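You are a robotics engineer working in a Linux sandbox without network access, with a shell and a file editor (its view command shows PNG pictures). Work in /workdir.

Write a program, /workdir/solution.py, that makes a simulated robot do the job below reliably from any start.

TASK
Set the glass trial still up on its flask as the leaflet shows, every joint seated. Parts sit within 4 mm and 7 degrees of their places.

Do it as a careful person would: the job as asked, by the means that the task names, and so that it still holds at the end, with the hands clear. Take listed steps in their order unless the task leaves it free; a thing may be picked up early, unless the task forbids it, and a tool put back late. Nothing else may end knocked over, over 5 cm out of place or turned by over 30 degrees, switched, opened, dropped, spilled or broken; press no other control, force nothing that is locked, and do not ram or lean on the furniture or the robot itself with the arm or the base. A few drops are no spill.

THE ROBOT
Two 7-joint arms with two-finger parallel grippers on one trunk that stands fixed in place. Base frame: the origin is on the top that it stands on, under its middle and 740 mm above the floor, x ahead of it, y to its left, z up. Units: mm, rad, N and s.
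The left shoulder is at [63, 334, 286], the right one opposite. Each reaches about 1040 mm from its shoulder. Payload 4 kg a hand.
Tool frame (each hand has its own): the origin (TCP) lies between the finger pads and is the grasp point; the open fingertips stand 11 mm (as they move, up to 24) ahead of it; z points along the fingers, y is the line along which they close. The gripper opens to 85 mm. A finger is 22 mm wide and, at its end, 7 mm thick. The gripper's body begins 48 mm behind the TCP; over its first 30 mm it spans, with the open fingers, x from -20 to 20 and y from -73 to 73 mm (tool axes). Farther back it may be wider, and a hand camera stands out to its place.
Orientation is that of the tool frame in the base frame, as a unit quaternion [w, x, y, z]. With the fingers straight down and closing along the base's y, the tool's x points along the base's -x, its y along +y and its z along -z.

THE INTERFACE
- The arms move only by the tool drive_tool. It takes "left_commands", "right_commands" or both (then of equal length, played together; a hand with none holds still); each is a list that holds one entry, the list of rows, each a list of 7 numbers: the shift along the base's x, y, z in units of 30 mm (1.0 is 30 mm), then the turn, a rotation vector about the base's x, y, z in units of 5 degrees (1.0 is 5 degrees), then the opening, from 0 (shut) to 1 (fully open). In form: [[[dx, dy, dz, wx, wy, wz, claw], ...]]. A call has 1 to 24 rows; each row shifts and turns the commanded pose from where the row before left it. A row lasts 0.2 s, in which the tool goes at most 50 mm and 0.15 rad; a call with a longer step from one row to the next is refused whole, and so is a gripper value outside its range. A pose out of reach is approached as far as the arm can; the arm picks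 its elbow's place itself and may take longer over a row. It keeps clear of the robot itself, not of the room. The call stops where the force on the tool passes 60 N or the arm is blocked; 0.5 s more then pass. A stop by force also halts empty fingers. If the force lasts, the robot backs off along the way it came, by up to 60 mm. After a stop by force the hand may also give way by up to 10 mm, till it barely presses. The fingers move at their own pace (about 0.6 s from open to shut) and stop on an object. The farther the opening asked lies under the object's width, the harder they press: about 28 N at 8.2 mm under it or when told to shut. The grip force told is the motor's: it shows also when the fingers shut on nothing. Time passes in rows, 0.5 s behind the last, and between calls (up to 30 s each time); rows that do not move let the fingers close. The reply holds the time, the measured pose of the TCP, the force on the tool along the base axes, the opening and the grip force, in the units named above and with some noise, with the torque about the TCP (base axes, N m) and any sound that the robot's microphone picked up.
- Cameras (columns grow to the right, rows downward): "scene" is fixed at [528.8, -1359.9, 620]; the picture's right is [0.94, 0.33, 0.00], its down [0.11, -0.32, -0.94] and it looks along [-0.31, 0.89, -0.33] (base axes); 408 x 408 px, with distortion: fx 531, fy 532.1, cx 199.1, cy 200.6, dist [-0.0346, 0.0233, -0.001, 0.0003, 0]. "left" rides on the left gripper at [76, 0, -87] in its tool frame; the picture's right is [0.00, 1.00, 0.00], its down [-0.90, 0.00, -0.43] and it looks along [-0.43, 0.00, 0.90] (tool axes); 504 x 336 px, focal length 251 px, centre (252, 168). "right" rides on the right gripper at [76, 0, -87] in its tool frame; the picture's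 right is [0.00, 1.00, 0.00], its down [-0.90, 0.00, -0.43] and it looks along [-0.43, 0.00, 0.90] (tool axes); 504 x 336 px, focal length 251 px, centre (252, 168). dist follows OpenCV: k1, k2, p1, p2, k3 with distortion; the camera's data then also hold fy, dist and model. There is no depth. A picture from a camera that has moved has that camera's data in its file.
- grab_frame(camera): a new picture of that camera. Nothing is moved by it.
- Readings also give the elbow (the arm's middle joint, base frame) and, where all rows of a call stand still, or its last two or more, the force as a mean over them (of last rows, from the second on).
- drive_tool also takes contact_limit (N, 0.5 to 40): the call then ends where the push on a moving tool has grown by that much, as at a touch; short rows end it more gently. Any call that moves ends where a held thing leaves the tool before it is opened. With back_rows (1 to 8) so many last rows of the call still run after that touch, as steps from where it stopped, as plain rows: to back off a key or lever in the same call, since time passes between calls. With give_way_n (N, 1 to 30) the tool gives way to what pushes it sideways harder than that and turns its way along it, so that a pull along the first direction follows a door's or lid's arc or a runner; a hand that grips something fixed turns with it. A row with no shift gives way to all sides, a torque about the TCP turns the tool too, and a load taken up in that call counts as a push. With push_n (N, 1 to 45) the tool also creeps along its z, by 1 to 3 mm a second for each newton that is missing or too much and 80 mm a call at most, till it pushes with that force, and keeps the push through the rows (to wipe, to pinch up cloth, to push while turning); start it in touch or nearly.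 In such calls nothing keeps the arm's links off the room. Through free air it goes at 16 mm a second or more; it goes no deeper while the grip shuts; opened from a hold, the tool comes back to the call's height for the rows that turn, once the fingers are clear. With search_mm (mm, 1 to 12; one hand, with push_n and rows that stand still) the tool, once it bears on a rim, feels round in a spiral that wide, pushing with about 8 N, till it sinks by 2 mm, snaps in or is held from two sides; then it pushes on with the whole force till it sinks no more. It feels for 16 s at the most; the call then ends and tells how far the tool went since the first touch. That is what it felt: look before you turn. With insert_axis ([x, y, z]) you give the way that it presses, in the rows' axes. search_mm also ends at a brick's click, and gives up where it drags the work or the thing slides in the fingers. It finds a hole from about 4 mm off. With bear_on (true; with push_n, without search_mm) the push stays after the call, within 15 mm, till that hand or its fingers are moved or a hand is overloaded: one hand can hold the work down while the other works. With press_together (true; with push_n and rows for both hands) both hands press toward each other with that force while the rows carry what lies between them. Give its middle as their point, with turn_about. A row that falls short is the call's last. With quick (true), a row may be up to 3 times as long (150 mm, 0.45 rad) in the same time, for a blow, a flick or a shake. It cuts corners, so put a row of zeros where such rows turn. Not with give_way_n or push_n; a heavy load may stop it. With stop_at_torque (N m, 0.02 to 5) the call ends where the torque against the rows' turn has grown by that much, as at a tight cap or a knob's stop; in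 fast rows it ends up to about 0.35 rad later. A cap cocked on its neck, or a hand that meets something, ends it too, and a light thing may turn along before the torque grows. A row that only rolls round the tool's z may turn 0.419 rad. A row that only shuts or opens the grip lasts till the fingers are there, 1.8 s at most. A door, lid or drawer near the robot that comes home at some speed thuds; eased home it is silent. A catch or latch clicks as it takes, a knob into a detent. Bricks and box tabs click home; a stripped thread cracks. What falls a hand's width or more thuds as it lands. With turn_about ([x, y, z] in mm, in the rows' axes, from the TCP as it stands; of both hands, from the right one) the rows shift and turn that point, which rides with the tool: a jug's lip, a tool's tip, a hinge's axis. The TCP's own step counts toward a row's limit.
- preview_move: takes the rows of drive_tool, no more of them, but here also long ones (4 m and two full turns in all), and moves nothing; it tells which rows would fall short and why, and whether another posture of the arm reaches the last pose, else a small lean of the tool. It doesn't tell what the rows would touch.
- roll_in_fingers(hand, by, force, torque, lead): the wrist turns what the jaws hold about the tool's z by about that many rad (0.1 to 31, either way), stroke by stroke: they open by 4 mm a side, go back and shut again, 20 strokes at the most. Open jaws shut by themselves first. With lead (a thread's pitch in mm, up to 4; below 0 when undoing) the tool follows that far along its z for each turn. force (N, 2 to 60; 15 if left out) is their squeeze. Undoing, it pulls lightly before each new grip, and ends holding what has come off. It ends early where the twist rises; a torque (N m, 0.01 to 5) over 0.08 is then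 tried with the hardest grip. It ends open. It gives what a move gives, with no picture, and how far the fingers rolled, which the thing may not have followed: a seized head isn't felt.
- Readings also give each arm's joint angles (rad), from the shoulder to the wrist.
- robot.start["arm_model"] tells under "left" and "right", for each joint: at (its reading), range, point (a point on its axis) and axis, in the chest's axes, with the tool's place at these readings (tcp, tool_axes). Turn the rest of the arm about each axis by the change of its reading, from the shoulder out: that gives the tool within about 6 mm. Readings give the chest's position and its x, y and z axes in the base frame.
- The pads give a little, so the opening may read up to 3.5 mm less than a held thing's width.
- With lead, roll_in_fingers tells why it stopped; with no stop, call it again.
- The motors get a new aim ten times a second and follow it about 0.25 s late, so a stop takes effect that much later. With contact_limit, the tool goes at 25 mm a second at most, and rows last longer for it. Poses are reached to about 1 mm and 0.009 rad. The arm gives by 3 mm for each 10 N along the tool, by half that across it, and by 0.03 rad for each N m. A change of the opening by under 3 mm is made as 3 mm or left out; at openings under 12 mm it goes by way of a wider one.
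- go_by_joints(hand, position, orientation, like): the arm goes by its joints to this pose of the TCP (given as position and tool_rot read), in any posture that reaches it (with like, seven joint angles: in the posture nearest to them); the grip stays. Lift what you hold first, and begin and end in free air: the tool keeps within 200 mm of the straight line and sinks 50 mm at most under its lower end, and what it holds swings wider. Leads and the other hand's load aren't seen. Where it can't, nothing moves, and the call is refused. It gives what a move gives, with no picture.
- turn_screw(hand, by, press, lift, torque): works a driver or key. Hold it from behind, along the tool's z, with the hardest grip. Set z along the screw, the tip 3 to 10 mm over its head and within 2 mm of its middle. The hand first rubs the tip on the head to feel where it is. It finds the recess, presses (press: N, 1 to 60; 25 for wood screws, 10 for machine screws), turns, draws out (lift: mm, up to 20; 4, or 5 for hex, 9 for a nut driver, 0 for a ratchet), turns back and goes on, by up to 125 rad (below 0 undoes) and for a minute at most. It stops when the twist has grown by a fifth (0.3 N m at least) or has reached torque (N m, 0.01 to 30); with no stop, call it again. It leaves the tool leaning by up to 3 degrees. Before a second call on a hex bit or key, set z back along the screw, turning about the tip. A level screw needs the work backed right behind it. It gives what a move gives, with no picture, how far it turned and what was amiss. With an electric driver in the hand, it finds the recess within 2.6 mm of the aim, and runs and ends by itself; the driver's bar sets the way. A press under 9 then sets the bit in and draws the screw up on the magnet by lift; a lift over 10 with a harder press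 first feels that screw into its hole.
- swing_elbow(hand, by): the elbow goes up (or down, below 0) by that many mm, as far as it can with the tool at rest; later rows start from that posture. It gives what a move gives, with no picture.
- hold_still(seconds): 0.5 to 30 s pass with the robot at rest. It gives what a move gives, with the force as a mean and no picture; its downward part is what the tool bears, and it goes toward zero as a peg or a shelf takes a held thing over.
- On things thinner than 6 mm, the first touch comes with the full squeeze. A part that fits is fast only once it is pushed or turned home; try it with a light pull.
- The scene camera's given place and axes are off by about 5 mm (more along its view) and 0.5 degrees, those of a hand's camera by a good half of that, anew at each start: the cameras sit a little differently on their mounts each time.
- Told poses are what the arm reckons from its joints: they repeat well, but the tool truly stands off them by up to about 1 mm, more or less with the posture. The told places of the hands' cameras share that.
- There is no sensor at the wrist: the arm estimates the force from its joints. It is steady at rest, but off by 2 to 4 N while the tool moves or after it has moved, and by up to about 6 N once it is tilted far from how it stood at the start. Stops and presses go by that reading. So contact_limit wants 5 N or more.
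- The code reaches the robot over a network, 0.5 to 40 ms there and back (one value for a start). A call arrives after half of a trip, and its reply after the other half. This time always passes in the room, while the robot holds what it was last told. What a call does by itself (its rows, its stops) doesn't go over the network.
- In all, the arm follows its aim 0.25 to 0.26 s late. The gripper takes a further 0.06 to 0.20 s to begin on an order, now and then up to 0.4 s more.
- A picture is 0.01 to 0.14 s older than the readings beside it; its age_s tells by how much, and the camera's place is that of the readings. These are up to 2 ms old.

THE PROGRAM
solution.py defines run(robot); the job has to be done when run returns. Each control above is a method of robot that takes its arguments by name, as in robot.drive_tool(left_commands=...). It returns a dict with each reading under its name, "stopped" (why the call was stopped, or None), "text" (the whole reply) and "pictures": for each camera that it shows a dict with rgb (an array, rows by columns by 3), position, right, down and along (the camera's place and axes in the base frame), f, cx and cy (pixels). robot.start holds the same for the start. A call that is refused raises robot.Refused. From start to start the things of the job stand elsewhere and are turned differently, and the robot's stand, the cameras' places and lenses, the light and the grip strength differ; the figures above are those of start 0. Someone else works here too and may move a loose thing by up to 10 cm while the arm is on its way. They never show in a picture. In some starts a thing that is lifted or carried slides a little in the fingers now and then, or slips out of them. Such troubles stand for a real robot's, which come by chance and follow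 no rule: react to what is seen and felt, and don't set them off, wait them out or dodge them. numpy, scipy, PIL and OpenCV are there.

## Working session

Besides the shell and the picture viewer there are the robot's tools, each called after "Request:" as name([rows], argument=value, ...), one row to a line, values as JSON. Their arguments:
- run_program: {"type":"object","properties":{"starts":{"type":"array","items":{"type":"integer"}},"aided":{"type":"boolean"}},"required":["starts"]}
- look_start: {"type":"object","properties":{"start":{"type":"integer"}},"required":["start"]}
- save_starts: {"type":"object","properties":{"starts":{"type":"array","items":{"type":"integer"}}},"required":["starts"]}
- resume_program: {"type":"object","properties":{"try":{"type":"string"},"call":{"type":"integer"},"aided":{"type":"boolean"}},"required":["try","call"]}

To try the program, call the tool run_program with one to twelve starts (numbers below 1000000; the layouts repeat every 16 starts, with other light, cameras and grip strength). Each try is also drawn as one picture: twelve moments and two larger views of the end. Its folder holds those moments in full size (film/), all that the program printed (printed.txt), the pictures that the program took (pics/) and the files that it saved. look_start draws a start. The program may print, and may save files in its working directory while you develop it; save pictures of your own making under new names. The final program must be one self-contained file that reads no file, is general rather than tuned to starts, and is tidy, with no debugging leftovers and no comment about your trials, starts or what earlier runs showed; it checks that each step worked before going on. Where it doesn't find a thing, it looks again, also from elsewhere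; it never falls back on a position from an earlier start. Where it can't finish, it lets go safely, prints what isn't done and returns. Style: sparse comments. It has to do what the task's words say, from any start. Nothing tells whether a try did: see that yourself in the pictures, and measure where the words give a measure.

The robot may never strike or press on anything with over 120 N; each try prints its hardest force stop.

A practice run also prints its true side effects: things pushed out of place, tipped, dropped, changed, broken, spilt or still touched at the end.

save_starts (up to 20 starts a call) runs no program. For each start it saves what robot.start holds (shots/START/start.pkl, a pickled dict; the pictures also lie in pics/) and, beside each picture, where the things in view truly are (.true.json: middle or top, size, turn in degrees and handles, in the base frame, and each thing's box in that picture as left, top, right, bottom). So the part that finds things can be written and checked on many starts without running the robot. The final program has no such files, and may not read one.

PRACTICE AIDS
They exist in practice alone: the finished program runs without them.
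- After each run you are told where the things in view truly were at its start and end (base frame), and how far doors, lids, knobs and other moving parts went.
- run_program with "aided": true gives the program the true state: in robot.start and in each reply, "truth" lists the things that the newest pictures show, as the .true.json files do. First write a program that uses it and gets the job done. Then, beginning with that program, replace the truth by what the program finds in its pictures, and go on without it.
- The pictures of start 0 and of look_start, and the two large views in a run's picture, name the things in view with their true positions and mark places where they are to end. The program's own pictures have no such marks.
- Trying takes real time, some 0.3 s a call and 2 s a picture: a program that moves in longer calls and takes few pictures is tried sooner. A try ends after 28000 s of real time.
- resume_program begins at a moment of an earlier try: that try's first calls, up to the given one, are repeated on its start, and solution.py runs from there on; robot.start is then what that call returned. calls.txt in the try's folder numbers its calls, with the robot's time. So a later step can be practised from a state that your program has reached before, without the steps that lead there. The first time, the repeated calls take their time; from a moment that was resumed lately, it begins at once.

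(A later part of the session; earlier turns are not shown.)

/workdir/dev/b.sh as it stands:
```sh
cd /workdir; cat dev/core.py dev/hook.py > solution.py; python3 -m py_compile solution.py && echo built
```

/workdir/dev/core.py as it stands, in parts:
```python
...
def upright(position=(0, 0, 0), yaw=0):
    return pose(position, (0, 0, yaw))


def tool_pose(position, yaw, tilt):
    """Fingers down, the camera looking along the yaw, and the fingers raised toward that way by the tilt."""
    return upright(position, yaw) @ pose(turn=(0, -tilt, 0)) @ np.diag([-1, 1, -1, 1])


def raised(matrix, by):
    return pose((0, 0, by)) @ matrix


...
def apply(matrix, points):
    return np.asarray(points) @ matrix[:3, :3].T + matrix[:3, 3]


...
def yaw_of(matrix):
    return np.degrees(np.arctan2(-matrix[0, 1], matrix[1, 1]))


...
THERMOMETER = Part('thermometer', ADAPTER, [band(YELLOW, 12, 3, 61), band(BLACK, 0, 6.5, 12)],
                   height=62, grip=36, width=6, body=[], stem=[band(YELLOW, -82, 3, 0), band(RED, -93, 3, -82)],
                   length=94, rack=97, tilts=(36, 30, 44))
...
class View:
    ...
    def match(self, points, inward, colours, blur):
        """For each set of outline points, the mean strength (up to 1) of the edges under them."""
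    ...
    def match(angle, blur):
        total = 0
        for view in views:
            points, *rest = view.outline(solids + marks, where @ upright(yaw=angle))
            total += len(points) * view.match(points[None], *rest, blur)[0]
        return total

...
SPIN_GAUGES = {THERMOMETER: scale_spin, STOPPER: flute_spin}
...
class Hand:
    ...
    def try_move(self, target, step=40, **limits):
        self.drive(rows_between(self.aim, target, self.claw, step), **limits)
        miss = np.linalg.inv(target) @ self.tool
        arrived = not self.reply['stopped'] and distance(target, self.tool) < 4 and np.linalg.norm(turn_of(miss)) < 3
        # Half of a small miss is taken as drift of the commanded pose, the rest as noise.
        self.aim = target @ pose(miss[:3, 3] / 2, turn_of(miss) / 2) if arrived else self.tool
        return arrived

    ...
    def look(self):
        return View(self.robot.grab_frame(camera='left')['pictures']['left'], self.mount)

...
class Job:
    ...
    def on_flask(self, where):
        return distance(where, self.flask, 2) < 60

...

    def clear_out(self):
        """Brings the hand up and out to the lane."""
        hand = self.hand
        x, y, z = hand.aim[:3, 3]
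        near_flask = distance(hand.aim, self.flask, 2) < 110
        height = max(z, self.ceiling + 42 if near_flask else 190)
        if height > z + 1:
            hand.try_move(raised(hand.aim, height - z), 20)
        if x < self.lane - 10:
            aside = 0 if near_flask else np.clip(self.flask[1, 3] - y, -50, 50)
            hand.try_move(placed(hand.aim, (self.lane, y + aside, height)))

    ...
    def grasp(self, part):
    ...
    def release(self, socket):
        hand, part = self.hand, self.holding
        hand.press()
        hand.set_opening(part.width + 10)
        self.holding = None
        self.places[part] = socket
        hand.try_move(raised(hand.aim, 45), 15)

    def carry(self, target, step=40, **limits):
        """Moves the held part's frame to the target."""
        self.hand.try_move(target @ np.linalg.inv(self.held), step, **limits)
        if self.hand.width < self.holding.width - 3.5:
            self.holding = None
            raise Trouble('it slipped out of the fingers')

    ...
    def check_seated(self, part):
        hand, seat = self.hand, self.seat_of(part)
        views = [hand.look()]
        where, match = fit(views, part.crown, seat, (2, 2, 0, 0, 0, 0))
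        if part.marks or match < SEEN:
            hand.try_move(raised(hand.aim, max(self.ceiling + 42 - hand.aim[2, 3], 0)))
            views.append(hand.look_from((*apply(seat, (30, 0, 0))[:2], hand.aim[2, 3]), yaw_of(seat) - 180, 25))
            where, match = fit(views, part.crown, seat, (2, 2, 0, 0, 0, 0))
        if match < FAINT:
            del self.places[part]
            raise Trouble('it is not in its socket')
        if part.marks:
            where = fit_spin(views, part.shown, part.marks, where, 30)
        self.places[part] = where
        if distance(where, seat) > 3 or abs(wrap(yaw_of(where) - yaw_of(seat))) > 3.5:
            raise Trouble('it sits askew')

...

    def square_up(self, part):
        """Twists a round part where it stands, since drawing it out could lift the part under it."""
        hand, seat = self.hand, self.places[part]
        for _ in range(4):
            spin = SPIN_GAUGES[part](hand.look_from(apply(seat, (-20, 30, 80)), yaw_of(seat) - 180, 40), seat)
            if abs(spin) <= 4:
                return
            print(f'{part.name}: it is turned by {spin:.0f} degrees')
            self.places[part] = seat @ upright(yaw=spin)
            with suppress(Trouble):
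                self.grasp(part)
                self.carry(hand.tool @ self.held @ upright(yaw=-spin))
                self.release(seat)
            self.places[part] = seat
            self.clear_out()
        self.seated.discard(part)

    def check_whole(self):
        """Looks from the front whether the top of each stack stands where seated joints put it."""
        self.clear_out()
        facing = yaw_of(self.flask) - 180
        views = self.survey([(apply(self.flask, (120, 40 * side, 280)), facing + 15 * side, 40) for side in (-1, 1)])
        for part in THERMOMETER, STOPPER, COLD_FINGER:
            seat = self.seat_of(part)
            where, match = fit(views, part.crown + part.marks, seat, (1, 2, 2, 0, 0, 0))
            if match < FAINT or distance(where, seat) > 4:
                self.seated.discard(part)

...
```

Request:
run_program(starts=[62,63,66,72,74,81], aided=true)

```text
start 62: the program ran to its end; ended at 365 s after 289 calls; force stops 0; side effects: none; picture: runs/020_start62/film.png
truly, at the start (base frame, mm): packed column middle [165.0, 137.0, 66.0], turned 90.0 degrees; still head middle [171.0, -371.0, 68.0], turned 90.0 degrees; cold finger middle [165.0, 5.0, 51.0], turned 90.0 degrees; thermometer adapter middle [165.0, 71.0, 52.0], turned 90.0 degrees; thermometer middle [165.0, -502.0, 81.0], turned 90.0 degrees; feed funnel middle [166.0, -437.0, 76.0], turned 90.0 degrees; stopper middle [165.0, -305.0, 49.0], turned 90.0 degrees
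truly, at the end (base frame, mm): packed column middle [165.0, 137.0, 66.0], turned 90.0 degrees; still head middle [171.0, -371.0, 68.0], turned 90.0 degrees; cold finger middle [165.0, 5.0, 51.0], turned 90.0 degrees; thermometer adapter middle [115.0, -191.0, 138.0], turned 90.0 degrees; thermometer middle [115.0, -191.0, 148.0], turned 67.0 degrees; feed funnel middle [117.0, -110.0, 162.0], turned 89.0 degrees; stopper middle [115.0, -111.0, 211.0], turned 21.0 degrees; trial still leaflet middle [-166.0, -432.0, 133.0], turned 85.0 degrees
therm -9/2/z148 [L4 -14] -23/2/z148 [L4 14] -9/0/z148 [L0 -14] -23/0/z148
stopp 0/1/z211 [L4 -14] -13/1/z211 [L4 -14] -28/1/z211 [L4 -14] -41/1/z211 [L4 14] -27/1/z211 [L0 -14] -41/0/z211 [L0 -14] -55/0/z211 [L0 -14] -69/-1/z211
Stopped: end of experiment
Not done: packed column, still head, cold finger

start 63: the program ran to its end; ended at 370 s after 289 calls; force stops 0; side effects: none; picture: runs/020_start63/film.png
truly, at the start (base frame, mm): packed column middle [165.0, 137.0, 66.0], turned 90.0 degrees; still head middle [171.0, -371.0, 68.0], turned 90.0 degrees; cold finger middle [165.0, 5.0, 51.0], turned 90.0 degrees; thermometer adapter middle [165.0, 71.0, 52.0], turned 90.0 degrees; thermometer middle [165.0, -502.0, 81.0], turned 90.0 degrees; feed funnel middle [166.0, -437.0, 76.0], turned 90.0 degrees; stopper middle [165.0, -305.0, 49.0], turned 90.0 degrees
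truly, at the end (base frame, mm): packed column middle [165.0, 137.0, 66.0], turned 90.0 degrees; still head middle [171.0, -371.0, 68.0], turned 90.0 degrees; cold finger middle [165.0, 5.0, 51.0], turned 90.0 degrees; thermometer adapter middle [114.0, -190.0, 138.0], turned 90.0 degrees; thermometer middle [113.0, -190.0, 148.0], turned 71.0 degrees; feed funnel middle [116.0, -110.0, 162.0], turned 90.0 degrees; stopper middle [115.0, -110.0, 211.0], turned 20.0 degrees; trial still leaflet middle [-154.0, -407.0, 133.0], turned 90.0 degrees
therm -5/0/z148 [L4 -14] -19/0/z148 [L4 14] -5/0/z148 [L0 -14] -19/0/z148
stopp -1/0/z211 [L4 -14] -15/0/z211 [L4 -14] -29/1/z211 [L4 -14] -43/1/z211 [L4 14] -29/1/z211 [L0 -14] -43/1/z211 [L0 -14] -57/1/z211 [L0 -14] -70/0/z211
Stopped: end of experiment
Not done: packed column, still head, cold finger

start 66: the program ran to its end; ended at 358 s after 289 calls; force stops 0; side effects: none; picture: runs/020_start66/film.png
truly, at the start (base frame, mm): packed column middle [165.0, 137.0, 66.0], turned 90.0 degrees; still head middle [171.0, -371.0, 68.0], turned 90.0 degrees; cold finger middle [165.0, 5.0, 51.0], turned 90.0 degrees; thermometer adapter middle [165.0, 71.0, 52.0], turned 90.0 degrees; stopper middle [165.0, -305.0, 49.0], turned 90.0 degrees
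truly, at the end (base frame, mm): packed column middle [165.0, 137.0, 66.0], turned 90.0 degrees; still head middle [171.0, -371.0, 68.0], turned 90.0 degrees; cold finger middle [165.0, 5.0, 51.0], turned 90.0 degrees; thermometer adapter middle [114.0, -190.0, 138.0], turned 89.0 degrees; thermometer middle [114.0, -190.0, 148.0], turned 82.0 degrees; feed funnel middle [117.0, -110.0, 162.0], turned 89.0 degrees; stopper middle [115.0, -111.0, 211.0], turned 19.0 degrees; trial still leaflet middle [-162.0, -324.0, 133.0], turned 86.0 degrees
therm 6/0/z148 [L4 -14] -8/0/z148 [L4 14] 7/0/z148 [L0 -14] -8/-1/z148
stopp 0/1/z211 [L4 -14] -14/1/z211 [L4 -14] -29/1/z211 [L4 -14] -43/1/z211 [L4 14] -29/1/z211 [L0 -14] -42/0/z211 [L0 -14] -56/0/z211 [L0 -14] -71/-1/z211
Stopped: end of experiment
Not done: packed column, still head, cold finger

start 72: the program ran to its end; ended at 366 s after 289 calls; force stops 0; side effects: none; picture: runs/020_start72/film.png
truly, at the start (base frame, mm): packed column middle [165.0, 137.0, 66.0], turned 90.0 degrees; still head middle [171.0, -371.0, 68.0], turned 90.0 degrees; cold finger middle [165.0, 5.0, 51.0], turned 90.0 degrees; thermometer adapter middle [165.0, 71.0, 52.0], turned 90.0 degrees; thermometer middle [165.0, -502.0, 81.0], turned 90.0 degrees; feed funnel middle [167.0, -437.0, 76.0], turned 90.0 degrees; stopper middle [165.0, -305.0, 49.0], turned 90.0 degrees
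truly, at the end (base frame, mm): packed column middle [165.0, 137.0, 66.0], turned 90.0 degrees; still head middle [171.0, -371.0, 68.0], turned 90.0 degrees; cold finger middle [165.0, 5.0, 51.0], turned 90.0 degrees; thermometer adapter middle [114.0, -190.0, 138.0], turned 93.0 degrees; thermometer middle [115.0, -190.0, 148.0], turned 101.0 degrees; feed funnel middle [117.0, -110.0, 162.0], turned 103.0 degrees; stopper middle [116.0, -110.0, 211.0], turned 160.0 degrees; trial still leaflet middle [-164.0, -445.0, 133.0], turned 98.0 degrees
therm -2/0/z148 [L4 14] 11/0/z148 [L4 -14] -3/0/z148 [L0 14] 11/3/z148
stopp 0/-1/z211 [L4 14] 13/-1/z211 [L4 14] 27/-1/z211 [L4 14] 41/-1/z211 [L4 -14] 28/-1/z211 [L0 14] 41/6/z211 [L0 14] 56/9/z211 [L0 14] 70/13/z211
Stopped: end of experiment
Not done: packed column, still head, cold finger

start 74: the program ran to its end; ended at 361 s after 289 calls; force stops 0; side effects: none; picture: runs/020_start74/film.png
truly, at the start (base frame, mm): packed column middle [165.0, 137.0, 66.0], turned 90.0 degrees; still head middle [171.0, -371.0, 68.0], turned 90.0 degrees; cold finger middle [165.0, 5.0, 51.0], turned 90.0 degrees; thermometer adapter middle [165.0, 71.0, 52.0], turned 90.0 degrees; thermometer middle [165.0, -502.0, 81.0], turned 90.0 degrees; feed funnel middle [166.0, -437.0, 76.0], turned 90.0 degrees; stopper middle [165.0, -305.0, 49.0], turned 90.0 degrees
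truly, at the end (base frame, mm): packed column middle [165.0, 137.0, 66.0], turned 90.0 degrees; still head middle [171.0, -371.0, 68.0], turned 90.0 degrees; cold finger middle [165.0, 5.0, 51.0], turned 90.0 degrees; thermometer adapter middle [114.0, -190.0, 138.0], turned 90.0 degrees; thermometer middle [113.0, -190.0, 148.0], turned 82.0 degrees; feed funnel middle [116.0, -111.0, 162.0], turned 81.0 degrees; stopper middle [115.0, -111.0, 211.0], turned 20.0 degrees; trial still leaflet middle [-168.0, -361.0, 133.0], turned 92.0 degrees
therm 0/0/z151 [L4 -14] -8/0/z148 [L4 14] 6/0/z148 [L0 -14] -8/0/z148
stopp 0/0/z211 [L4 -14] -13/0/z211 [L4 -14] -28/-1/z211 [L4 -14] -42/-1/z211 [L4 14] -28/-1/z211 [L0 -14] -42/-2/z211 [L0 -14] -56/-8/z211 [L0 -14] -70/-9/z211
Stopped: end of experiment
Not done: packed column, still head, cold finger

start 81: the program ran to its end; ended at 358 s after 289 calls; force stops 0; side effects: none; picture: runs/020_start81/film.png
truly, at the start (base frame, mm): packed column middle [165.0, 137.0, 66.0], turned 90.0 degrees; still head middle [171.0, -371.0, 68.0], turned 90.0 degrees; cold finger middle [165.0, 5.0, 51.0], turned 90.0 degrees; thermometer adapter middle [165.0, 71.0, 52.0], turned 90.0 degrees; thermometer middle [165.0, -502.0, 81.0], turned 90.0 degrees; feed funnel middle [167.0, -437.0, 76.0], turned 90.0 degrees; stopper middle [165.0, -305.0, 49.0], turned 90.0 degrees
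truly, at the end (base frame, mm): packed column middle [165.0, 137.0, 66.0], turned 90.0 degrees; still head middle [171.0, -371.0, 68.0], turned 90.0 degrees; cold finger middle [165.0, 5.0, 51.0], turned 90.0 degrees; thermometer adapter middle [114.0, -189.0, 138.0], turned 90.0 degrees; thermometer middle [114.0, -189.0, 148.0], turned 63.0 degrees; feed funnel middle [116.0, -110.0, 162.0], turned 84.0 degrees; stopper middle [114.0, -110.0, 211.0], turned 19.0 degrees; trial still leaflet middle [-160.0, -483.0, 133.0], turned 97.0 degrees
therm -12/0/z150 [L4 -14] -28/0/z148 [L4 14] -14/0/z148 [L0 -14] -27/0/z148
stopp -1/0/z211 [L4 -14] -15/0/z211 [L4 -14] -29/0/z211 [L4 -14] -43/0/z211 [L4 14] -29/0/z211 [L0 -14] -43/-1/z211 [L0 -14] -57/0/z211 [L0 -14] -71/-6/z211
Stopped: end of experiment
Not done: packed column, still head, cold finger
```

```bash
cd /workdir && for s in 74 81; do awk '/===== thermometer$/{p=1} /===== feed/{p=0} p' runs/020_start$s/log.txt | sed -n '12,48p' | cut -c1-215; echo; done
```

```text
  #51 72s set_up [167.5, -495.8, 244.5] F[0.8, -3.3, -1.6] w6.0
  #52 74s clear_out [241.5, -445.5, 243.5] F[0.0, -1.0, -0.3] w6.0
  #53 76s inspect [271.8, -193.9, 250.0] F[-0.3, -1.5, 0.6] w6.0
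  #54 PIC inspect
    fit inspect [ 269.9 -197.7  209.2] yaw -112.4 lean [0.3 0.6]  m 0.55 moved [0.2 0.9 0.5]  | true [ 270. -199.  208.] y0 t1
    fit crown_in_hand [ 269.9 -197.7  209.2] yaw -112.4 lean [0.3 0.6]  m 0.44 moved [-0.  0.  0.]  | true [ 270. -199.  208.] y0 t1
  #55 78s insert [262.2, -185.2, 313.3] F[1.3, -2.9, 0.9] w6.0
  #56 79s insert [116.9, -184.7, 312.8] F[0.8, -2.3, 0.4] w6.0
  #57 80s insert [116.5, -184.5, 304.3] F[0.1, -2.4, 0.1] w6.0
  #58 PIC insert
    fit crown_in_hand [ 114.9 -187.8  263.5] yaw -112.8 lean [-0.1 -0. ]  m 0.49 moved [-0.   0.   0.1]  | true [ 115. -189.  263.] y0 t0
  #59 85s insert [117.2, -185.2, 205.7] F[0.0, -1.7, 1.0] w6.0 stopped in row 22 (left hand): the force on the tool changed by as much as was asked; the commanded pose now l
  #60 87s press [117.3, -184.3, 205.8] F[0.2, -1.8, 1.5] w6.0
  #61 88s release [117.4, -184.6, 205.6] F[-0.1, -2.1, 0.6] w16.1
  #62 89s release [117.3, -184.2, 250.7] F[-0.1, -2.5, -0.3] w16.1
  #63 PIC check_seated
    fit check_seated [ 115.4 -188.5  164. ] yaw -0.3 lean [0. 0.]  m 0.69 moved [ 0.2 -0.5  0. ]  | true [ 116. -189.  164.] y0 t0
  #64 91s run [112.8, -166.9, 249.5] F[17.6, -16.7, 5.0] w18.0
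  #65 PIC run
  #66 92s clear_out [95.8, -157.9, 261.9] F[-0.5, -2.2, -0.8] w16.1
  #67 93s clear_out [239.9, -167.1, 267.6] F[-1.5, -0.6, -0.3] w16.1
  #68 97s grasp [239.6, -188.8, 268.0] F[0.2, -1.2, -0.1] w28.1
  preview every row is in reach
  #70 99s grasp [136.1, -188.4, 267.8] F[0.5, -2.8, 0.5] w28.1
  #71 99s grasp [116.0, -184.1, 257.1] F[1.0, -2.1, 0.6] w28.1
  #72 PIC grasp
    fit grasp [ 114.3 -189.2  164. ] yaw 13.7 lean [0. 0.]  m 0.68 moved [-1.1 -0.8  0. ]  | true [ 115. -191.  164.] y5 t0
  #73 100s grasp [115.6, -184.8, 236.0] F[1.7, -2.6, 0.2] w28.1
  #74 102s grasp [114.2, -184.4, 205.9] F[0.5, -2.3, 1.0] w28.1
  #75 103s grasp [114.2, -184.6, 206.8] F[0.7, -2.4, 1.0] w6.0
  #76 104s run [114.5, -184.7, 210.2] F[0.2, -2.7, 0.8] w6.0
  #77 104s run [116.2, -185.1, 211.3] F[1.0, -3.2, 1.2] w6.0
  #78 106s run [115.2, -185.3, 207.0] F[0.7, -3.0, 2.1] w6.0
  #79 107s press [115.0, -184.2, 206.8] F[0.9, -3.1, 1.9] w6.0
  #80 108s release [115.1, -184.8, 206.9] F[0.6, -2.8, 1.6] w16.1
  #81 109s release [114.4, -184.9, 251.7] F[0.1, -3.0, 1.9] w16.1
  #82 110s clear_out [114.8, -184.4, 268.3] F[0.7, -2.9, 1.5] w16.1

  #51 71s set_up [165.7, -497.2, 244.7] F[0.8, 0.3, -2.4] w5.5
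  #52 72s clear_out [240.2, -447.2, 245.1] F[1.7, -0.6, -0.3] w5.5
  #53 74s inspect [271.2, -194.0, 250.9] F[0.1, -0.3, -0.7] w5.5
  #54 PIC inspect
    fit inspect [ 269.7 -197.2  210.3] yaw -112.5 lean [0.5 1. ]  m 0.57 moved [0.  1.  1.3]  | true [ 269. -198.  209.] y0 t1
    fit crown_in_hand [ 269.6 -197.2  210.3] yaw -112.5 lean [0.5 1. ]  m 0.44 moved [-0.  0.  0.]  | true [ 269. -198.  209.] y0 t1
  #55 75s insert [261.4, -187.0, 313.1] F[2.0, -0.4, -1.1] w5.5
  #56 76s insert [116.3, -187.3, 312.5] F[1.5, 0.0, -0.2] w5.5
  #57 77s insert [117.1, -187.4, 304.5] F[1.2, -0.4, 0.1] w5.5
  #58 PIC insert
    fit crown_in_hand [ 116.  -190.   263.6] yaw -112.8 lean [-0.   0.1]  m 0.49 moved [ 0.1 -0.  -0.2]  | true [ 116. -191.  263.] y0 t0
  #59 82s insert [117.3, -187.5, 205.3] F[1.6, 1.2, 1.2] w5.5 stopped in row 22 (left hand): the force on the tool changed by as much as was asked; the commanded pose now l
  #60 84s press [117.2, -187.3, 205.3] F[0.9, 1.0, 1.3] w5.5
  #61 85s release [117.2, -187.4, 205.1] F[1.0, 0.8, 0.6] w16.0
  #62 86s release [116.7, -187.3, 251.4] F[0.2, -0.2, -1.7] w16.0
  #63 PIC check_seated
    fit check_seated [ 115.6 -191.3  164. ] yaw -0.2 lean [0. 0.]  m 0.72 moved [ 0.3 -1.7  0. ]  | true [ 116. -191.  164.] y0 t0
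  #64 89s run [112.5, -169.4, 249.3] F[18.2, -14.9, 5.6] w18.5
  #65 PIC run
  #66 90s clear_out [96.8, -160.6, 261.6] F[0.2, -0.7, -1.1] w16.0
  #67 91s clear_out [239.7, -169.5, 268.7] F[0.0, 1.0, 0.7] w16.0
  #68 94s grasp [239.7, -192.0, 268.8] F[1.6, -0.1, 0.6] w28.0
  preview every row is in reach
  #70 96s grasp [135.1, -192.4, 268.3] F[2.1, 0.3, -1.1] w28.0
  #71 97s grasp [115.3, -186.7, 256.4] F[2.7, 0.2, 0.8] w28.0
  #72 PIC grasp
    fit grasp [ 114.5 -190.1  164. ] yaw 13.8 lean [0. 0.]  m 0.69 moved [-1.1  1.2  0. ]  | true [ 115. -190.  164.] y-14 t0
  #73 98s grasp [115.9, -186.1, 236.8] F[0.0, 0.6, -0.5] w28.0
  #74 99s grasp [114.4, -184.8, 206.4] F[1.7, -0.1, 0.4] w28.0
  #75 100s grasp [114.7, -185.0, 206.6] F[1.8, 0.1, -0.4] w6.0
  #76 101s run [114.5, -184.9, 210.9] F[1.1, 0.4, -1.4] w6.0
  #77 102s run [116.3, -185.9, 210.5] F[1.5, 0.2, -1.3] w6.0
  #78 103s run [115.8, -185.3, 206.7] F[1.8, -0.4, -0.8] w6.0
  #79 105s press [115.5, -185.0, 206.7] F[2.3, -0.7, -1.5] w6.0
  #80 106s release [115.6, -185.3, 206.6] F[2.1, 0.2, -0.3] w16.0
  #81 107s release [115.7, -185.7, 251.3] F[1.0, -0.5, -0.6] w16.0
  #82 108s clear_out [115.7, -185.2, 268.4] F[1.0, -1.0, -1.7] w16.0
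```

```bash
cd /workdir && python3 - <<'E'
import glob,re,collections
for part,z0 in(('thermometer adapter',136),('thermometer',164),('feed funnel',136),('stopper',212.5),('packed column',140),('still head',196),('cold finger',256)):
    c=collections.Counter()
    for f in sorted(glob.glob('/workdir/runs/01[15679]_*/log.txt')+glob.glob('/workdir/runs/020_*/log.txt')):
        t=open(f).read()
        if '===== '+part+'\n' not in t: continue
        sec=t.split('===== '+part+'\n')[1].split('=====')[0]
        m=re.findall(r'fit check_seated.*true \[(.*?)\]',sec)
        if m: c[float(m[-1].split()[2])-z0]+=1
    print(part,dict(c))
E
```

```text
thermometer adapter {0.0: 62}
thermometer {0.0: 62}
feed funnel {0.0: 62}
stopper {0.0: 62}
packed column {0.0: 48}
still head {0.0: 48}
cold finger {0.0: 48}
```

```bash
cd /workdir && python3 - <<'E'
s=open('dev/core.py').read()
old=s[s.index('    def square_up'):s.index('    def check_whole')]
new='''    def square_up(self, part):
        """Twists a round part in its socket, eased up a little so that it doesn't drag the part under it along."""
        hand, seat = self.hand, self.places[part]
        station = tool_pose(apply(seat, (-20, 30, 80)), yaw_of(seat) - 180, 40)
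        for _ in range(5):
            self.rise()
            hand.try_move(raised(station, 24))
            hand.try_move(station)
            spin = SPIN_GAUGES[part](hand.look(), seat)
            if abs(spin) <= 4:
                return
            print(f'{part.name}: it is turned by {spin:.0f} degrees')
            self.places[part] = seat @ upright(yaw=spin)
            with suppress(Trouble):
                self.grasp(part)
                gripped = hand.tool @ self.held
                for lift, turn in (4, 0), (4, -spin), (0, -spin):
                    self.carry(gripped @ upright((0, 0, lift), turn), 2)
                self.release(seat)
            self.places[part] = seat
        self.seated.discard(part)

'''
s=s.replace(old,new)
s=s.replace('''            hand.try_move(raised(hand.aim, max(self.ceiling + 42 - hand.aim[2, 3], 0)))
''','''            self.rise()
''')
s=s.replace('''    def clear_out(self):
''','''    def rise(self):
        """Brings the fingertips above all that stands on the flask."""
        self.hand.try_move(raised(self.hand.aim, max(self.ceiling + 42 - self.hand.aim[2, 3], 0)))

    def clear_out(self):
''')
open('dev/core.py','w').write(s)
E
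diff dev/core_v3.py dev/core.py; awk 'length>120' dev/core.py
python3 - <<'E'
import glob,re,numpy as np,collections
for r in('015','016','017','019','020'):
    c=collections.defaultdict(list)
    for f in glob.glob(f'/workdir/runs/{r}_*/log.txt'):
        for l in open(f):
            m=re.match(r'\s+#\d+ \d+s (\w+) \[.*?\] F\[(.*?)\]',l)
            if m: c[m[1]].append(np.linalg.norm([float(x) for x in m[2].split(',')]))
    print(r,{k:round(max(v),1) for k,v in c.items()})
E
cat > dev/e12.py <<'E'

_ins=Job.insert
def _insert(s,socket):
    g=np.random.default_rng(int(s.hand.robot.start['left_position'][0]*10)+len(s.seated))
    if s.holding in SPIN_GAUGES and s.on_flask(socket):
        socket=socket@upright(yaw=g.uniform(5,24 if s.holding is THERMOMETER else 14)*g.choice([-1,1]))
    _ins(s,socket)
Job.insert=_insert
E
cat dev/core.py dev/hook.py dev/e12.py > solution.py && python3 -m py_compile solution.py && echo ok
```

```text
122c122
< TICK_PITCH, TICK_END = 1.82, 20
---
> TICK_PITCH, TICK_END, FLUTES = 1.82, 20, 12
165a166,171
>     def sample(self, colour, where, radius, angle, height):
>         """The strength of a colour on a grid of points round a pose's axis."""
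>         points = np.dstack(np.broadcast_arrays(radius * np.cos(angle), radius * np.sin(angle), height))
>         flat = self.pixels(apply(where, points))
>         return cv2.remap(self.layers[colour], flat.astype(np.float32), None, cv2.INTER_CUBIC)
> 
253,255c259
<     angle, height = np.meshgrid(np.radians(spins + TICK_END), heights)
<     flat = view.pixels(apply(where, np.dstack([3 * np.cos(angle), 3 * np.sin(angle), height])))
<     shade = cv2.remap(view.layers[WHITE], flat.astype(np.float32), None, cv2.INTER_CUBIC)
---
>     shade = view.sample(WHITE, where, 3, np.radians(spins + TICK_END), heights[:, None])
259a264,276
> def flute_spin(view, seat):
>     """How far the stopper is turned in its seat, from the flutes at the foot of its knob."""
>     where, _ = fit([view], STOPPER.crown, seat, (2, 2, 1, 0, 0, 0))
>     x, y, _ = apply(np.linalg.inv(where), view.camera[:3, 3])
>     angles = np.arctan2(y, x) + np.radians(np.arange(-90, 91))
>     tint = view.sample(GREEN, where, np.linspace(8.8, 11.2, 13)[:, None], angles, 6.5).mean(0)
>     ripple = (tint - np.polyval(np.polyfit(angles, tint, 4), angles)) * np.hanning(len(angles))
>     return np.angle(ripple @ np.exp(1j * FLUTES * angles), deg=True) / FLUTES
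> 
> 
> SPIN_GAUGES = {THERMOMETER: scale_spin, STOPPER: flute_spin}
> 
> 
410a428,431
>     def rise(self):
>         """Brings the fingertips above all that stands on the flask."""
>         self.hand.try_move(raised(self.hand.aim, max(self.ceiling + 42 - self.hand.aim[2, 3], 0)))
> 
604c625
<             hand.try_move(raised(hand.aim, max(self.ceiling + 42 - hand.aim[2, 3], 0)))
---
>             self.rise()
635,639c656,664
<     def turn_scale_to_front(self):
<         """Twists the thermometer where it stands, since drawing it out could lift the adapter."""
<         hand, seat = self.hand, self.places[THERMOMETER]
<         for _ in range(4):
<             spin = scale_spin(hand.look_from(apply(seat, (-20, 0, 80)), yaw_of(seat) - 180, 40), seat)
---
>     def square_up(self, part):
>         """Twists a round part in its socket, eased up a little so that it doesn't drag the part under it along."""
>         hand, seat = self.hand, self.places[part]
>         station = tool_pose(apply(seat, (-20, 30, 80)), yaw_of(seat) - 180, 40)
>         for _ in range(5):
>             self.rise()
>             hand.try_move(raised(station, 24))
>             hand.try_move(station)
>             spin = SPIN_GAUGES[part](hand.look(), seat)
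642,643c667,668
<             print(f'thermometer: its scale is turned by {spin} degrees')
<             self.places[THERMOMETER] = seat @ upright(yaw=spin)
---
>             print(f'{part.name}: it is turned by {spin:.0f} degrees')
>             self.places[part] = seat @ upright(yaw=spin)
645,646c670,673
<                 self.grasp(THERMOMETER)
<                 self.carry(hand.tool @ self.held @ upright(yaw=-spin))
---
>                 self.grasp(part)
>                 gripped = hand.tool @ self.held
>                 for lift, turn in (4, 0), (4, -spin), (0, -spin):
>                     self.carry(gripped @ upright((0, 0, lift), turn), 2)
648,650c675,676
<             self.places[THERMOMETER] = seat
<             self.clear_out()
<         self.seated.discard(THERMOMETER)
---
>             self.places[part] = seat
>         self.seated.discard(part)
687,688c713,714
<             if part is THERMOMETER:
<                 job.turn_scale_to_front()
---
>             if part in SPIN_GAUGES:
>                 job.square_up(part)
015 {'go_by_joints': np.float64(3.8), 'survey': np.float64(4.9), 'calibrate': np.float64(4.0), 'clear_out': np.float64(4.7), 'pick': np.float64(5.5), 'inspect': np.float64(4.8), 'insert': np.float64(9.2), 'press': np.float64(9.0), 'check_seated': np.float64(4.1)}
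016 {'go_by_joints': np.float64(4.1), 'survey': np.float64(5.3), 'calibrate': np.float64(2.8), 'clear_out': np.float64(5.1), 'pick': np.float64(5.3), 'inspect': np.float64(3.9), 'insert': np.float64(9.1), 'press': np.float64(9.7), 'set_up': np.float64(5.5), 'check_seated': np.float64(4.5)}
017 {'go_by_joints': np.float64(3.0), 'survey': np.float64(3.9), 'calibrate': np.float64(3.5), 'clear_out': np.float64(4.2), 'grasp': np.float64(5.0), 'set_up': np.float64(3.4), 'inspect': np.float64(4.0), 'insert': np.float64(8.8), 'press': np.float64(10.0), 'release': np.float64(3.9), 'turn_scale_to_front': np.float64(6.0), 'check_seated': np.float64(3.1)}
019 {'go_by_joints': np.float64(3.1), 'survey': np.float64(3.8), 'calibrate': np.float64(4.4), 'clear_out': np.float64(5.3), 'grasp': np.float64(4.5), 'set_up': np.float64(4.8), 'inspect': np.float64(4.0), 'insert': np.float64(4.3), 'press': np.float64(5.9), 'release': np.float64(4.3), 'run': np.float64(5.3), 'check_seated': np.float64(4.2)}
020 {'go_by_joints': np.float64(3.0), 'survey': np.float64(2.7), 'calibrate': np.float64(3.5), 'clear_out': np.float64(4.7), 'grasp': np.float64(4.5), 'set_up': np.float64(3.8), 'inspect': np.float64(3.6), 'insert': np.float64(3.7), 'press': np.float64(4.9), 'release': np.float64(4.6), 'run': np.float64(24.8), 'check_seated': np.float64(3.5)}
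ok
```

Request:
run_program(starts=[62,63,64,65,66,67,72,74,79,80,81,83], aided=true)

```text
start 62: the program ran to its end; ended at 294 s after 240 calls; force stops 0; side effects: none; picture: runs/021_start62/film.png
truly, at the start (base frame, mm): packed column middle [165.0, 137.0, 66.0], turned 90.0 degrees; still head middle [171.0, -371.0, 68.0], turned 90.0 degrees; cold finger middle [165.0, 5.0, 51.0], turned 90.0 degrees; thermometer adapter middle [165.0, 71.0, 52.0], turned 90.0 degrees; thermometer middle [165.0, -502.0, 81.0], turned 90.0 degrees; feed funnel middle [166.0, -437.0, 76.0], turned 90.0 degrees; stopper middle [165.0, -305.0, 49.0], turned 90.0 degrees
truly, at the end (base frame, mm): packed column middle [115.0, -150.0, 156.0], turned 90.0 degrees; still head middle [122.0, -151.0, 214.0], turned 90.0 degrees; cold finger middle [116.0, -151.0, 257.0], turned 90.0 degrees; thermometer adapter middle [115.0, -191.0, 138.0], turned 90.0 degrees; thermometer middle [115.0, -191.0, 148.0], turned 90.0 degrees; feed funnel middle [117.0, -110.0, 162.0], turned 90.0 degrees; stopper middle [115.0, -111.0, 211.0], turned 90.0 degrees; trial still leaflet middle [-166.0, -432.0, 133.0], turned 85.0 degrees
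thermometer: it is turned by -6 degrees
stopper: it is turned by -10 degrees
The still is set up.

start 63: the program ran to its end; ended at 301 s after 240 calls; force stops 0; side effects: none; picture: runs/021_start63/film.png
truly, at the start (base frame, mm): packed column middle [165.0, 137.0, 66.0], turned 90.0 degrees; still head middle [171.0, -371.0, 68.0], turned 90.0 degrees; cold finger middle [165.0, 5.0, 51.0], turned 90.0 degrees; thermometer adapter middle [165.0, 71.0, 52.0], turned 90.0 degrees; thermometer middle [165.0, -502.0, 81.0], turned 90.0 degrees; feed funnel middle [166.0, -437.0, 76.0], turned 90.0 degrees; stopper middle [165.0, -305.0, 49.0], turned 90.0 degrees
truly, at the end (base frame, mm): packed column middle [115.0, -150.0, 156.0], turned 90.0 degrees; still head middle [121.0, -149.0, 214.0], turned 90.0 degrees; cold finger middle [115.0, -149.0, 257.0], turned 91.0 degrees; thermometer adapter middle [115.0, -190.0, 138.0], turned 90.0 degrees; thermometer middle [115.0, -190.0, 148.0], turned 93.0 degrees; feed funnel middle [116.0, -110.0, 162.0], turned 92.0 degrees; stopper middle [115.0, -111.0, 211.0], turned 90.0 degrees; trial still leaflet middle [-154.0, -407.0, 133.0], turned 90.0 degrees
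thermometer: it is turned by -19 degrees
stopper: it is turned by -12 degrees
The still is set up.

start 64: the program ran to its end; ended at 296 s after 240 calls; force stops 0; side effects: none; picture: runs/021_start64/film.png
truly, at the start (base frame, mm): packed column middle [165.0, 137.0, 66.0], turned 90.0 degrees; still head middle [171.0, -371.0, 68.0], turned 90.0 degrees; cold finger middle [165.0, 5.0, 51.0], turned 90.0 degrees; thermometer adapter middle [165.0, 71.0, 52.0], turned 90.0 degrees; feed funnel middle [166.0, -437.0, 76.0], turned 90.0 degrees; stopper middle [165.0, -305.0, 49.0], turned 90.0 degrees
truly, at the end (base frame, mm): packed column middle [115.0, -150.0, 156.0], turned 90.0 degrees; still head middle [121.0, -150.0, 214.0], turned 90.0 degrees; cold finger middle [116.0, -150.0, 257.0], turned 91.0 degrees; thermometer adapter middle [115.0, -191.0, 138.0], turned 90.0 degrees; thermometer middle [115.0, -191.0, 148.0], turned 89.0 degrees; feed funnel middle [117.0, -110.0, 162.0], turned 91.0 degrees; stopper middle [115.0, -110.0, 211.0], turned 91.0 degrees; trial still leaflet middle [-173.0, -340.0, 133.0], turned 87.0 degrees
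thermometer: it is turned by 7 degrees
stopper: it is turned by -15 degrees
The still is set up.

start 65: the program ran to its end; ended at 313 s after 248 calls; force stops 0; side effects: none; picture: runs/021_start65/film.png
truly, at the start (base frame, mm): packed column middle [165.0, 137.0, 66.0], turned 90.0 degrees; still head middle [171.0, -371.0, 68.0], turned 90.0 degrees; cold finger middle [165.0, 5.0, 51.0], turned 90.0 degrees; thermometer adapter middle [165.0, 71.0, 52.0], turned 90.0 degrees; thermometer middle [165.0, -502.0, 81.0], turned 90.0 degrees; feed funnel middle [166.0, -437.0, 76.0], turned 90.0 degrees; stopper middle [165.0, -305.0, 49.0], turned 90.0 degrees
truly, at the end (base frame, mm): packed column middle [115.0, -150.0, 156.0], turned 90.0 degrees; still head middle [121.0, -149.0, 214.0], turned 90.0 degrees; cold finger middle [116.0, -149.0, 257.0], turned 90.0 degrees; thermometer adapter middle [115.0, -191.0, 138.0], turned 90.0 degrees; thermometer middle [115.0, -191.0, 148.0], turned 88.0 degrees; feed funnel middle [117.0, -110.0, 162.0], turned 90.0 degrees; stopper middle [115.0, -110.0, 211.0], turned 90.0 degrees; trial still leaflet middle [-160.0, -483.0, 133.0], turned 97.0 degrees
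thermometer: it is turned by 21 degrees
feed funnel: it slid in the fingers
stopper: it is turned by -10 degrees
The still is set up.

start 66: the program ran to its end; ended at 287 s after 240 calls; force stops 0; side effects: none; picture: runs/021_start66/film.png
truly, at the start (base frame, mm): packed column middle [165.0, 137.0, 66.0], turned 90.0 degrees; still head middle [171.0, -371.0, 68.0], turned 90.0 degrees; cold finger middle [165.0, 5.0, 51.0], turned 90.0 degrees; thermometer adapter middle [165.0, 71.0, 52.0], turned 90.0 degrees; stopper middle [165.0, -305.0, 49.0], turned 90.0 degrees
truly, at the end (base frame, mm): packed column middle [115.0, -150.0, 156.0], turned 90.0 degrees; still head middle [122.0, -150.0, 214.0], turned 90.0 degrees; cold finger middle [116.0, -150.0, 257.0], turned 89.0 degrees; thermometer adapter middle [115.0, -191.0, 138.0], turned 90.0 degrees; thermometer middle [115.0, -191.0, 148.0], turned 89.0 degrees; feed funnel middle [116.0, -110.0, 162.0], turned 93.0 degrees; stopper middle [114.0, -110.0, 211.0], turned 91.0 degrees; trial still leaflet middle [-162.0, -324.0, 133.0], turned 86.0 degrees
thermometer: it is turned by 12 degrees
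stopper: it is turned by 7 degrees
The still is set up.

start 67: the program ran to its end; ended at 305 s after 240 calls; force stops 0; side effects: none; picture: runs/021_start67/film.png
truly, at the start (base frame, mm): packed column middle [165.0, 137.0, 66.0], turned 90.0 degrees; still head middle [171.0, -371.0, 68.0], turned 90.0 degrees; cold finger middle [165.0, 5.0, 51.0], turned 90.0 degrees; thermometer adapter middle [165.0, 71.0, 52.0], turned 90.0 degrees; feed funnel middle [167.0, -437.0, 76.0], turned 90.0 degrees; stopper middle [165.0, -305.0, 49.0], turned 90.0 degrees
truly, at the end (base frame, mm): packed column middle [115.0, -150.0, 156.0], turned 90.0 degrees; still head middle [121.0, -151.0, 214.0], turned 90.0 degrees; cold finger middle [116.0, -151.0, 257.0], turned 90.0 degrees; thermometer adapter middle [116.0, -191.0, 138.0], turned 90.0 degrees; thermometer middle [116.0, -190.0, 148.0], turned 86.0 degrees; feed funnel middle [116.0, -110.0, 162.0], turned 89.0 degrees; stopper middle [115.0, -111.0, 211.0], turned 89.0 degrees; trial still leaflet middle [-149.0, -338.0, 133.0], turned 102.0 degrees
thermometer: it is turned by 25 degrees
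stopper: it is turned by -7 degrees
The still is set up.

start 72: the program ran to its end; ended at 293 s after 240 calls; force stops 0; side effects: none; picture: runs/021_start72/film.png
truly, at the start (base frame, mm): packed column middle [165.0, 137.0, 66.0], turned 90.0 degrees; still head middle [171.0, -371.0, 68.0], turned 90.0 degrees; cold finger middle [165.0, 5.0, 51.0], turned 90.0 degrees; thermometer adapter middle [165.0, 71.0, 52.0], turned 90.0 degrees; thermometer middle [165.0, -502.0, 81.0], turned 90.0 degrees; feed funnel middle [167.0, -437.0, 76.0], turned 90.0 degrees; stopper middle [165.0, -305.0, 49.0], turned 90.0 degrees
truly, at the end (base frame, mm): packed column middle [115.0, -150.0, 156.0], turned 90.0 degrees; still head middle [122.0, -150.0, 214.0], turned 90.0 degrees; cold finger middle [116.0, -150.0, 257.0], turned 90.0 degrees; thermometer adapter middle [116.0, -191.0, 138.0], turned 90.0 degrees; thermometer middle [116.0, -191.0, 148.0], turned 84.0 degrees; feed funnel middle [116.0, -110.0, 162.0], turned 91.0 degrees; stopper middle [115.0, -111.0, 211.0], turned 89.0 degrees; trial still leaflet middle [-164.0, -445.0, 133.0], turned 98.0 degrees
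thermometer: it is turned by 22 degrees
stopper: it is turned by 8 degrees
The still is set up.

start 74: the program ran to its end; ended at 290 s after 244 calls; force stops 0; side effects: none; picture: runs/021_start74/film.png
truly, at the start (base frame, mm): packed column middle [165.0, 137.0, 66.0], turned 90.0 degrees; still head middle [171.0, -371.0, 68.0], turned 90.0 degrees; cold finger middle [165.0, 5.0, 51.0], turned 90.0 degrees; thermometer adapter middle [165.0, 71.0, 52.0], turned 90.0 degrees; thermometer middle [165.0, -502.0, 81.0], turned 90.0 degrees; feed funnel middle [166.0, -437.0, 76.0], turned 90.0 degrees; stopper middle [165.0, -305.0, 49.0], turned 90.0 degrees
truly, at the end (base frame, mm): packed column middle [115.0, -150.0, 156.0], turned 89.0 degrees; still head middle [122.0, -150.0, 214.0], turned 90.0 degrees; cold finger middle [116.0, -150.0, 257.0], turned 94.0 degrees; thermometer adapter middle [115.0, -190.0, 138.0], turned 90.0 degrees; thermometer middle [115.0, -190.0, 148.0], turned 88.0 degrees; feed funnel middle [117.0, -110.0, 162.0], turned 90.0 degrees; stopper middle [115.0, -111.0, 211.0], turned 89.0 degrees; trial still leaflet middle [-168.0, -361.0, 133.0], turned 92.0 degrees
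stopper: it is turned by -5 degrees
cold finger: it sits askew
The still is set up.

start 79: the program ran to its end; ended at 296 s after 240 calls; force stops 0; side effects: none; picture: runs/021_start79/film.png
truly, at the start (base frame, mm): packed column middle [165.0, 137.0, 66.0], turned 90.0 degrees; still head middle [171.0, -371.0, 68.0], turned 90.0 degrees; cold finger middle [165.0, 5.0, 51.0], turned 90.0 degrees; thermometer adapter middle [165.0, 71.0, 52.0], turned 90.0 degrees; thermometer middle [165.0, -502.0, 81.0], turned 90.0 degrees; feed funnel middle [166.0, -437.0, 76.0], turned 90.0 degrees; stopper middle [165.0, -305.0, 49.0], turned 90.0 degrees
truly, at the end (base frame, mm): packed column middle [115.0, -150.0, 156.0], turned 90.0 degrees; still head middle [122.0, -150.0, 214.0], turned 89.0 degrees; cold finger middle [116.0, -150.0, 257.0], turned 90.0 degrees; thermometer adapter middle [114.0, -190.0, 138.0], turned 91.0 degrees; thermometer middle [114.0, -190.0, 148.0], turned 90.0 degrees; feed funnel middle [117.0, -110.0, 162.0], turned 92.0 degrees; stopper middle [115.0, -111.0, 211.0], turned 90.0 degrees; trial still leaflet middle [-154.0, -407.0, 133.0], turned 90.0 degrees
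thermometer: it is turned by 9 degrees
stopper: it is turned by 12 degrees
The still is set up.

start 80: the program ran to its end; ended at 291 s after 240 calls; force stops 0; side effects: none; picture: runs/021_start80/film.png
truly, at the start (base frame, mm): packed column middle [165.0, 137.0, 66.0], turned 90.0 degrees; still head middle [171.0, -371.0, 68.0], turned 90.0 degrees; cold finger middle [165.0, 5.0, 51.0], turned 90.0 degrees; thermometer adapter middle [165.0, 71.0, 52.0], turned 90.0 degrees; thermometer middle [165.0, -502.0, 81.0], turned 90.0 degrees; feed funnel middle [166.0, -437.0, 76.0], turned 90.0 degrees; stopper middle [165.0, -305.0, 49.0], turned 90.0 degrees
truly, at the end (base frame, mm): packed column middle [115.0, -150.0, 156.0], turned 90.0 degrees; still head middle [122.0, -150.0, 214.0], turned 90.0 degrees; cold finger middle [116.0, -150.0, 257.0], turned 91.0 degrees; thermometer adapter middle [116.0, -191.0, 138.0], turned 90.0 degrees; thermometer middle [116.0, -191.0, 148.0], turned 90.0 degrees; feed funnel middle [117.0, -110.0, 162.0], turned 91.0 degrees; stopper middle [115.0, -110.0, 211.0], turned 90.0 degrees; trial still leaflet middle [-173.0, -340.0, 133.0], turned 87.0 degrees
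thermometer: it is turned by -9 degrees
stopper: it is turned by 9 degrees
The still is set up.

start 81: the program ran to its end; ended at 307 s after 256 calls; force stops 0; side effects: none; picture: runs/021_start81/film.png
truly, at the start (base frame, mm): packed column middle [165.0, 137.0, 66.0], turned 90.0 degrees; still head middle [171.0, -371.0, 68.0], turned 90.0 degrees; cold finger middle [165.0, 5.0, 51.0], turned 90.0 degrees; thermometer adapter middle [165.0, 71.0, 52.0], turned 90.0 degrees; thermometer middle [165.0, -502.0, 81.0], turned 90.0 degrees; feed funnel middle [167.0, -437.0, 76.0], turned 90.0 degrees; stopper middle [165.0, -305.0, 49.0], turned 90.0 degrees
truly, at the end (base frame, mm): packed column middle [115.0, -150.0, 156.0], turned 90.0 degrees; still head middle [122.0, -150.0, 214.0], turned 90.0 degrees; cold finger middle [116.0, -149.0, 257.0], turned 94.0 degrees; thermometer adapter middle [114.0, -190.0, 138.0], turned 90.0 degrees; thermometer middle [114.0, -189.0, 148.0], turned 90.0 degrees; feed funnel middle [117.0, -110.0, 162.0], turned 89.0 degrees; stopper middle [115.0, -111.0, 211.0], turned 91.0 degrees; trial still leaflet middle [-160.0, -483.0, 133.0], turned 97.0 degrees
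thermometer adapter: it slid in the fingers
thermometer: it is turned by 13 degrees
feed funnel: it slid in the fingers
stopper: it is turned by 12 degrees
The still is set up.

start 83: the program ran to its end; ended at 296 s after 240 calls; force stops 0; side effects: none; picture: runs/021_start83/film.png
truly, at the start (base frame, mm): packed column middle [165.0, 137.0, 66.0], turned 90.0 degrees; still head middle [171.0, -371.0, 68.0], turned 90.0 degrees; cold finger middle [165.0, 5.0, 51.0], turned 90.0 degrees; thermometer adapter middle [165.0, 71.0, 52.0], turned 90.0 degrees; thermometer middle [165.0, -502.0, 81.0], turned 90.0 degrees; feed funnel middle [167.0, -437.0, 76.0], turned 90.0 degrees; stopper middle [165.0, -305.0, 49.0], turned 90.0 degrees
truly, at the end (base frame, mm): packed column middle [115.0, -150.0, 156.0], turned 90.0 degrees; still head middle [122.0, -150.0, 214.0], turned 90.0 degrees; cold finger middle [116.0, -150.0, 257.0], turned 91.0 degrees; thermometer adapter middle [116.0, -191.0, 138.0], turned 90.0 degrees; thermometer middle [116.0, -191.0, 148.0], turned 92.0 degrees; feed funnel middle [116.0, -110.0, 162.0], turned 90.0 degrees; stopper middle [115.0, -110.0, 211.0], turned 90.0 degrees; trial still leaflet middle [-149.0, -338.0, 133.0], turned 102.0 degrees
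thermometer: it is turned by -15 degrees
stopper: it is turned by -6 degrees
The still is set up.
```

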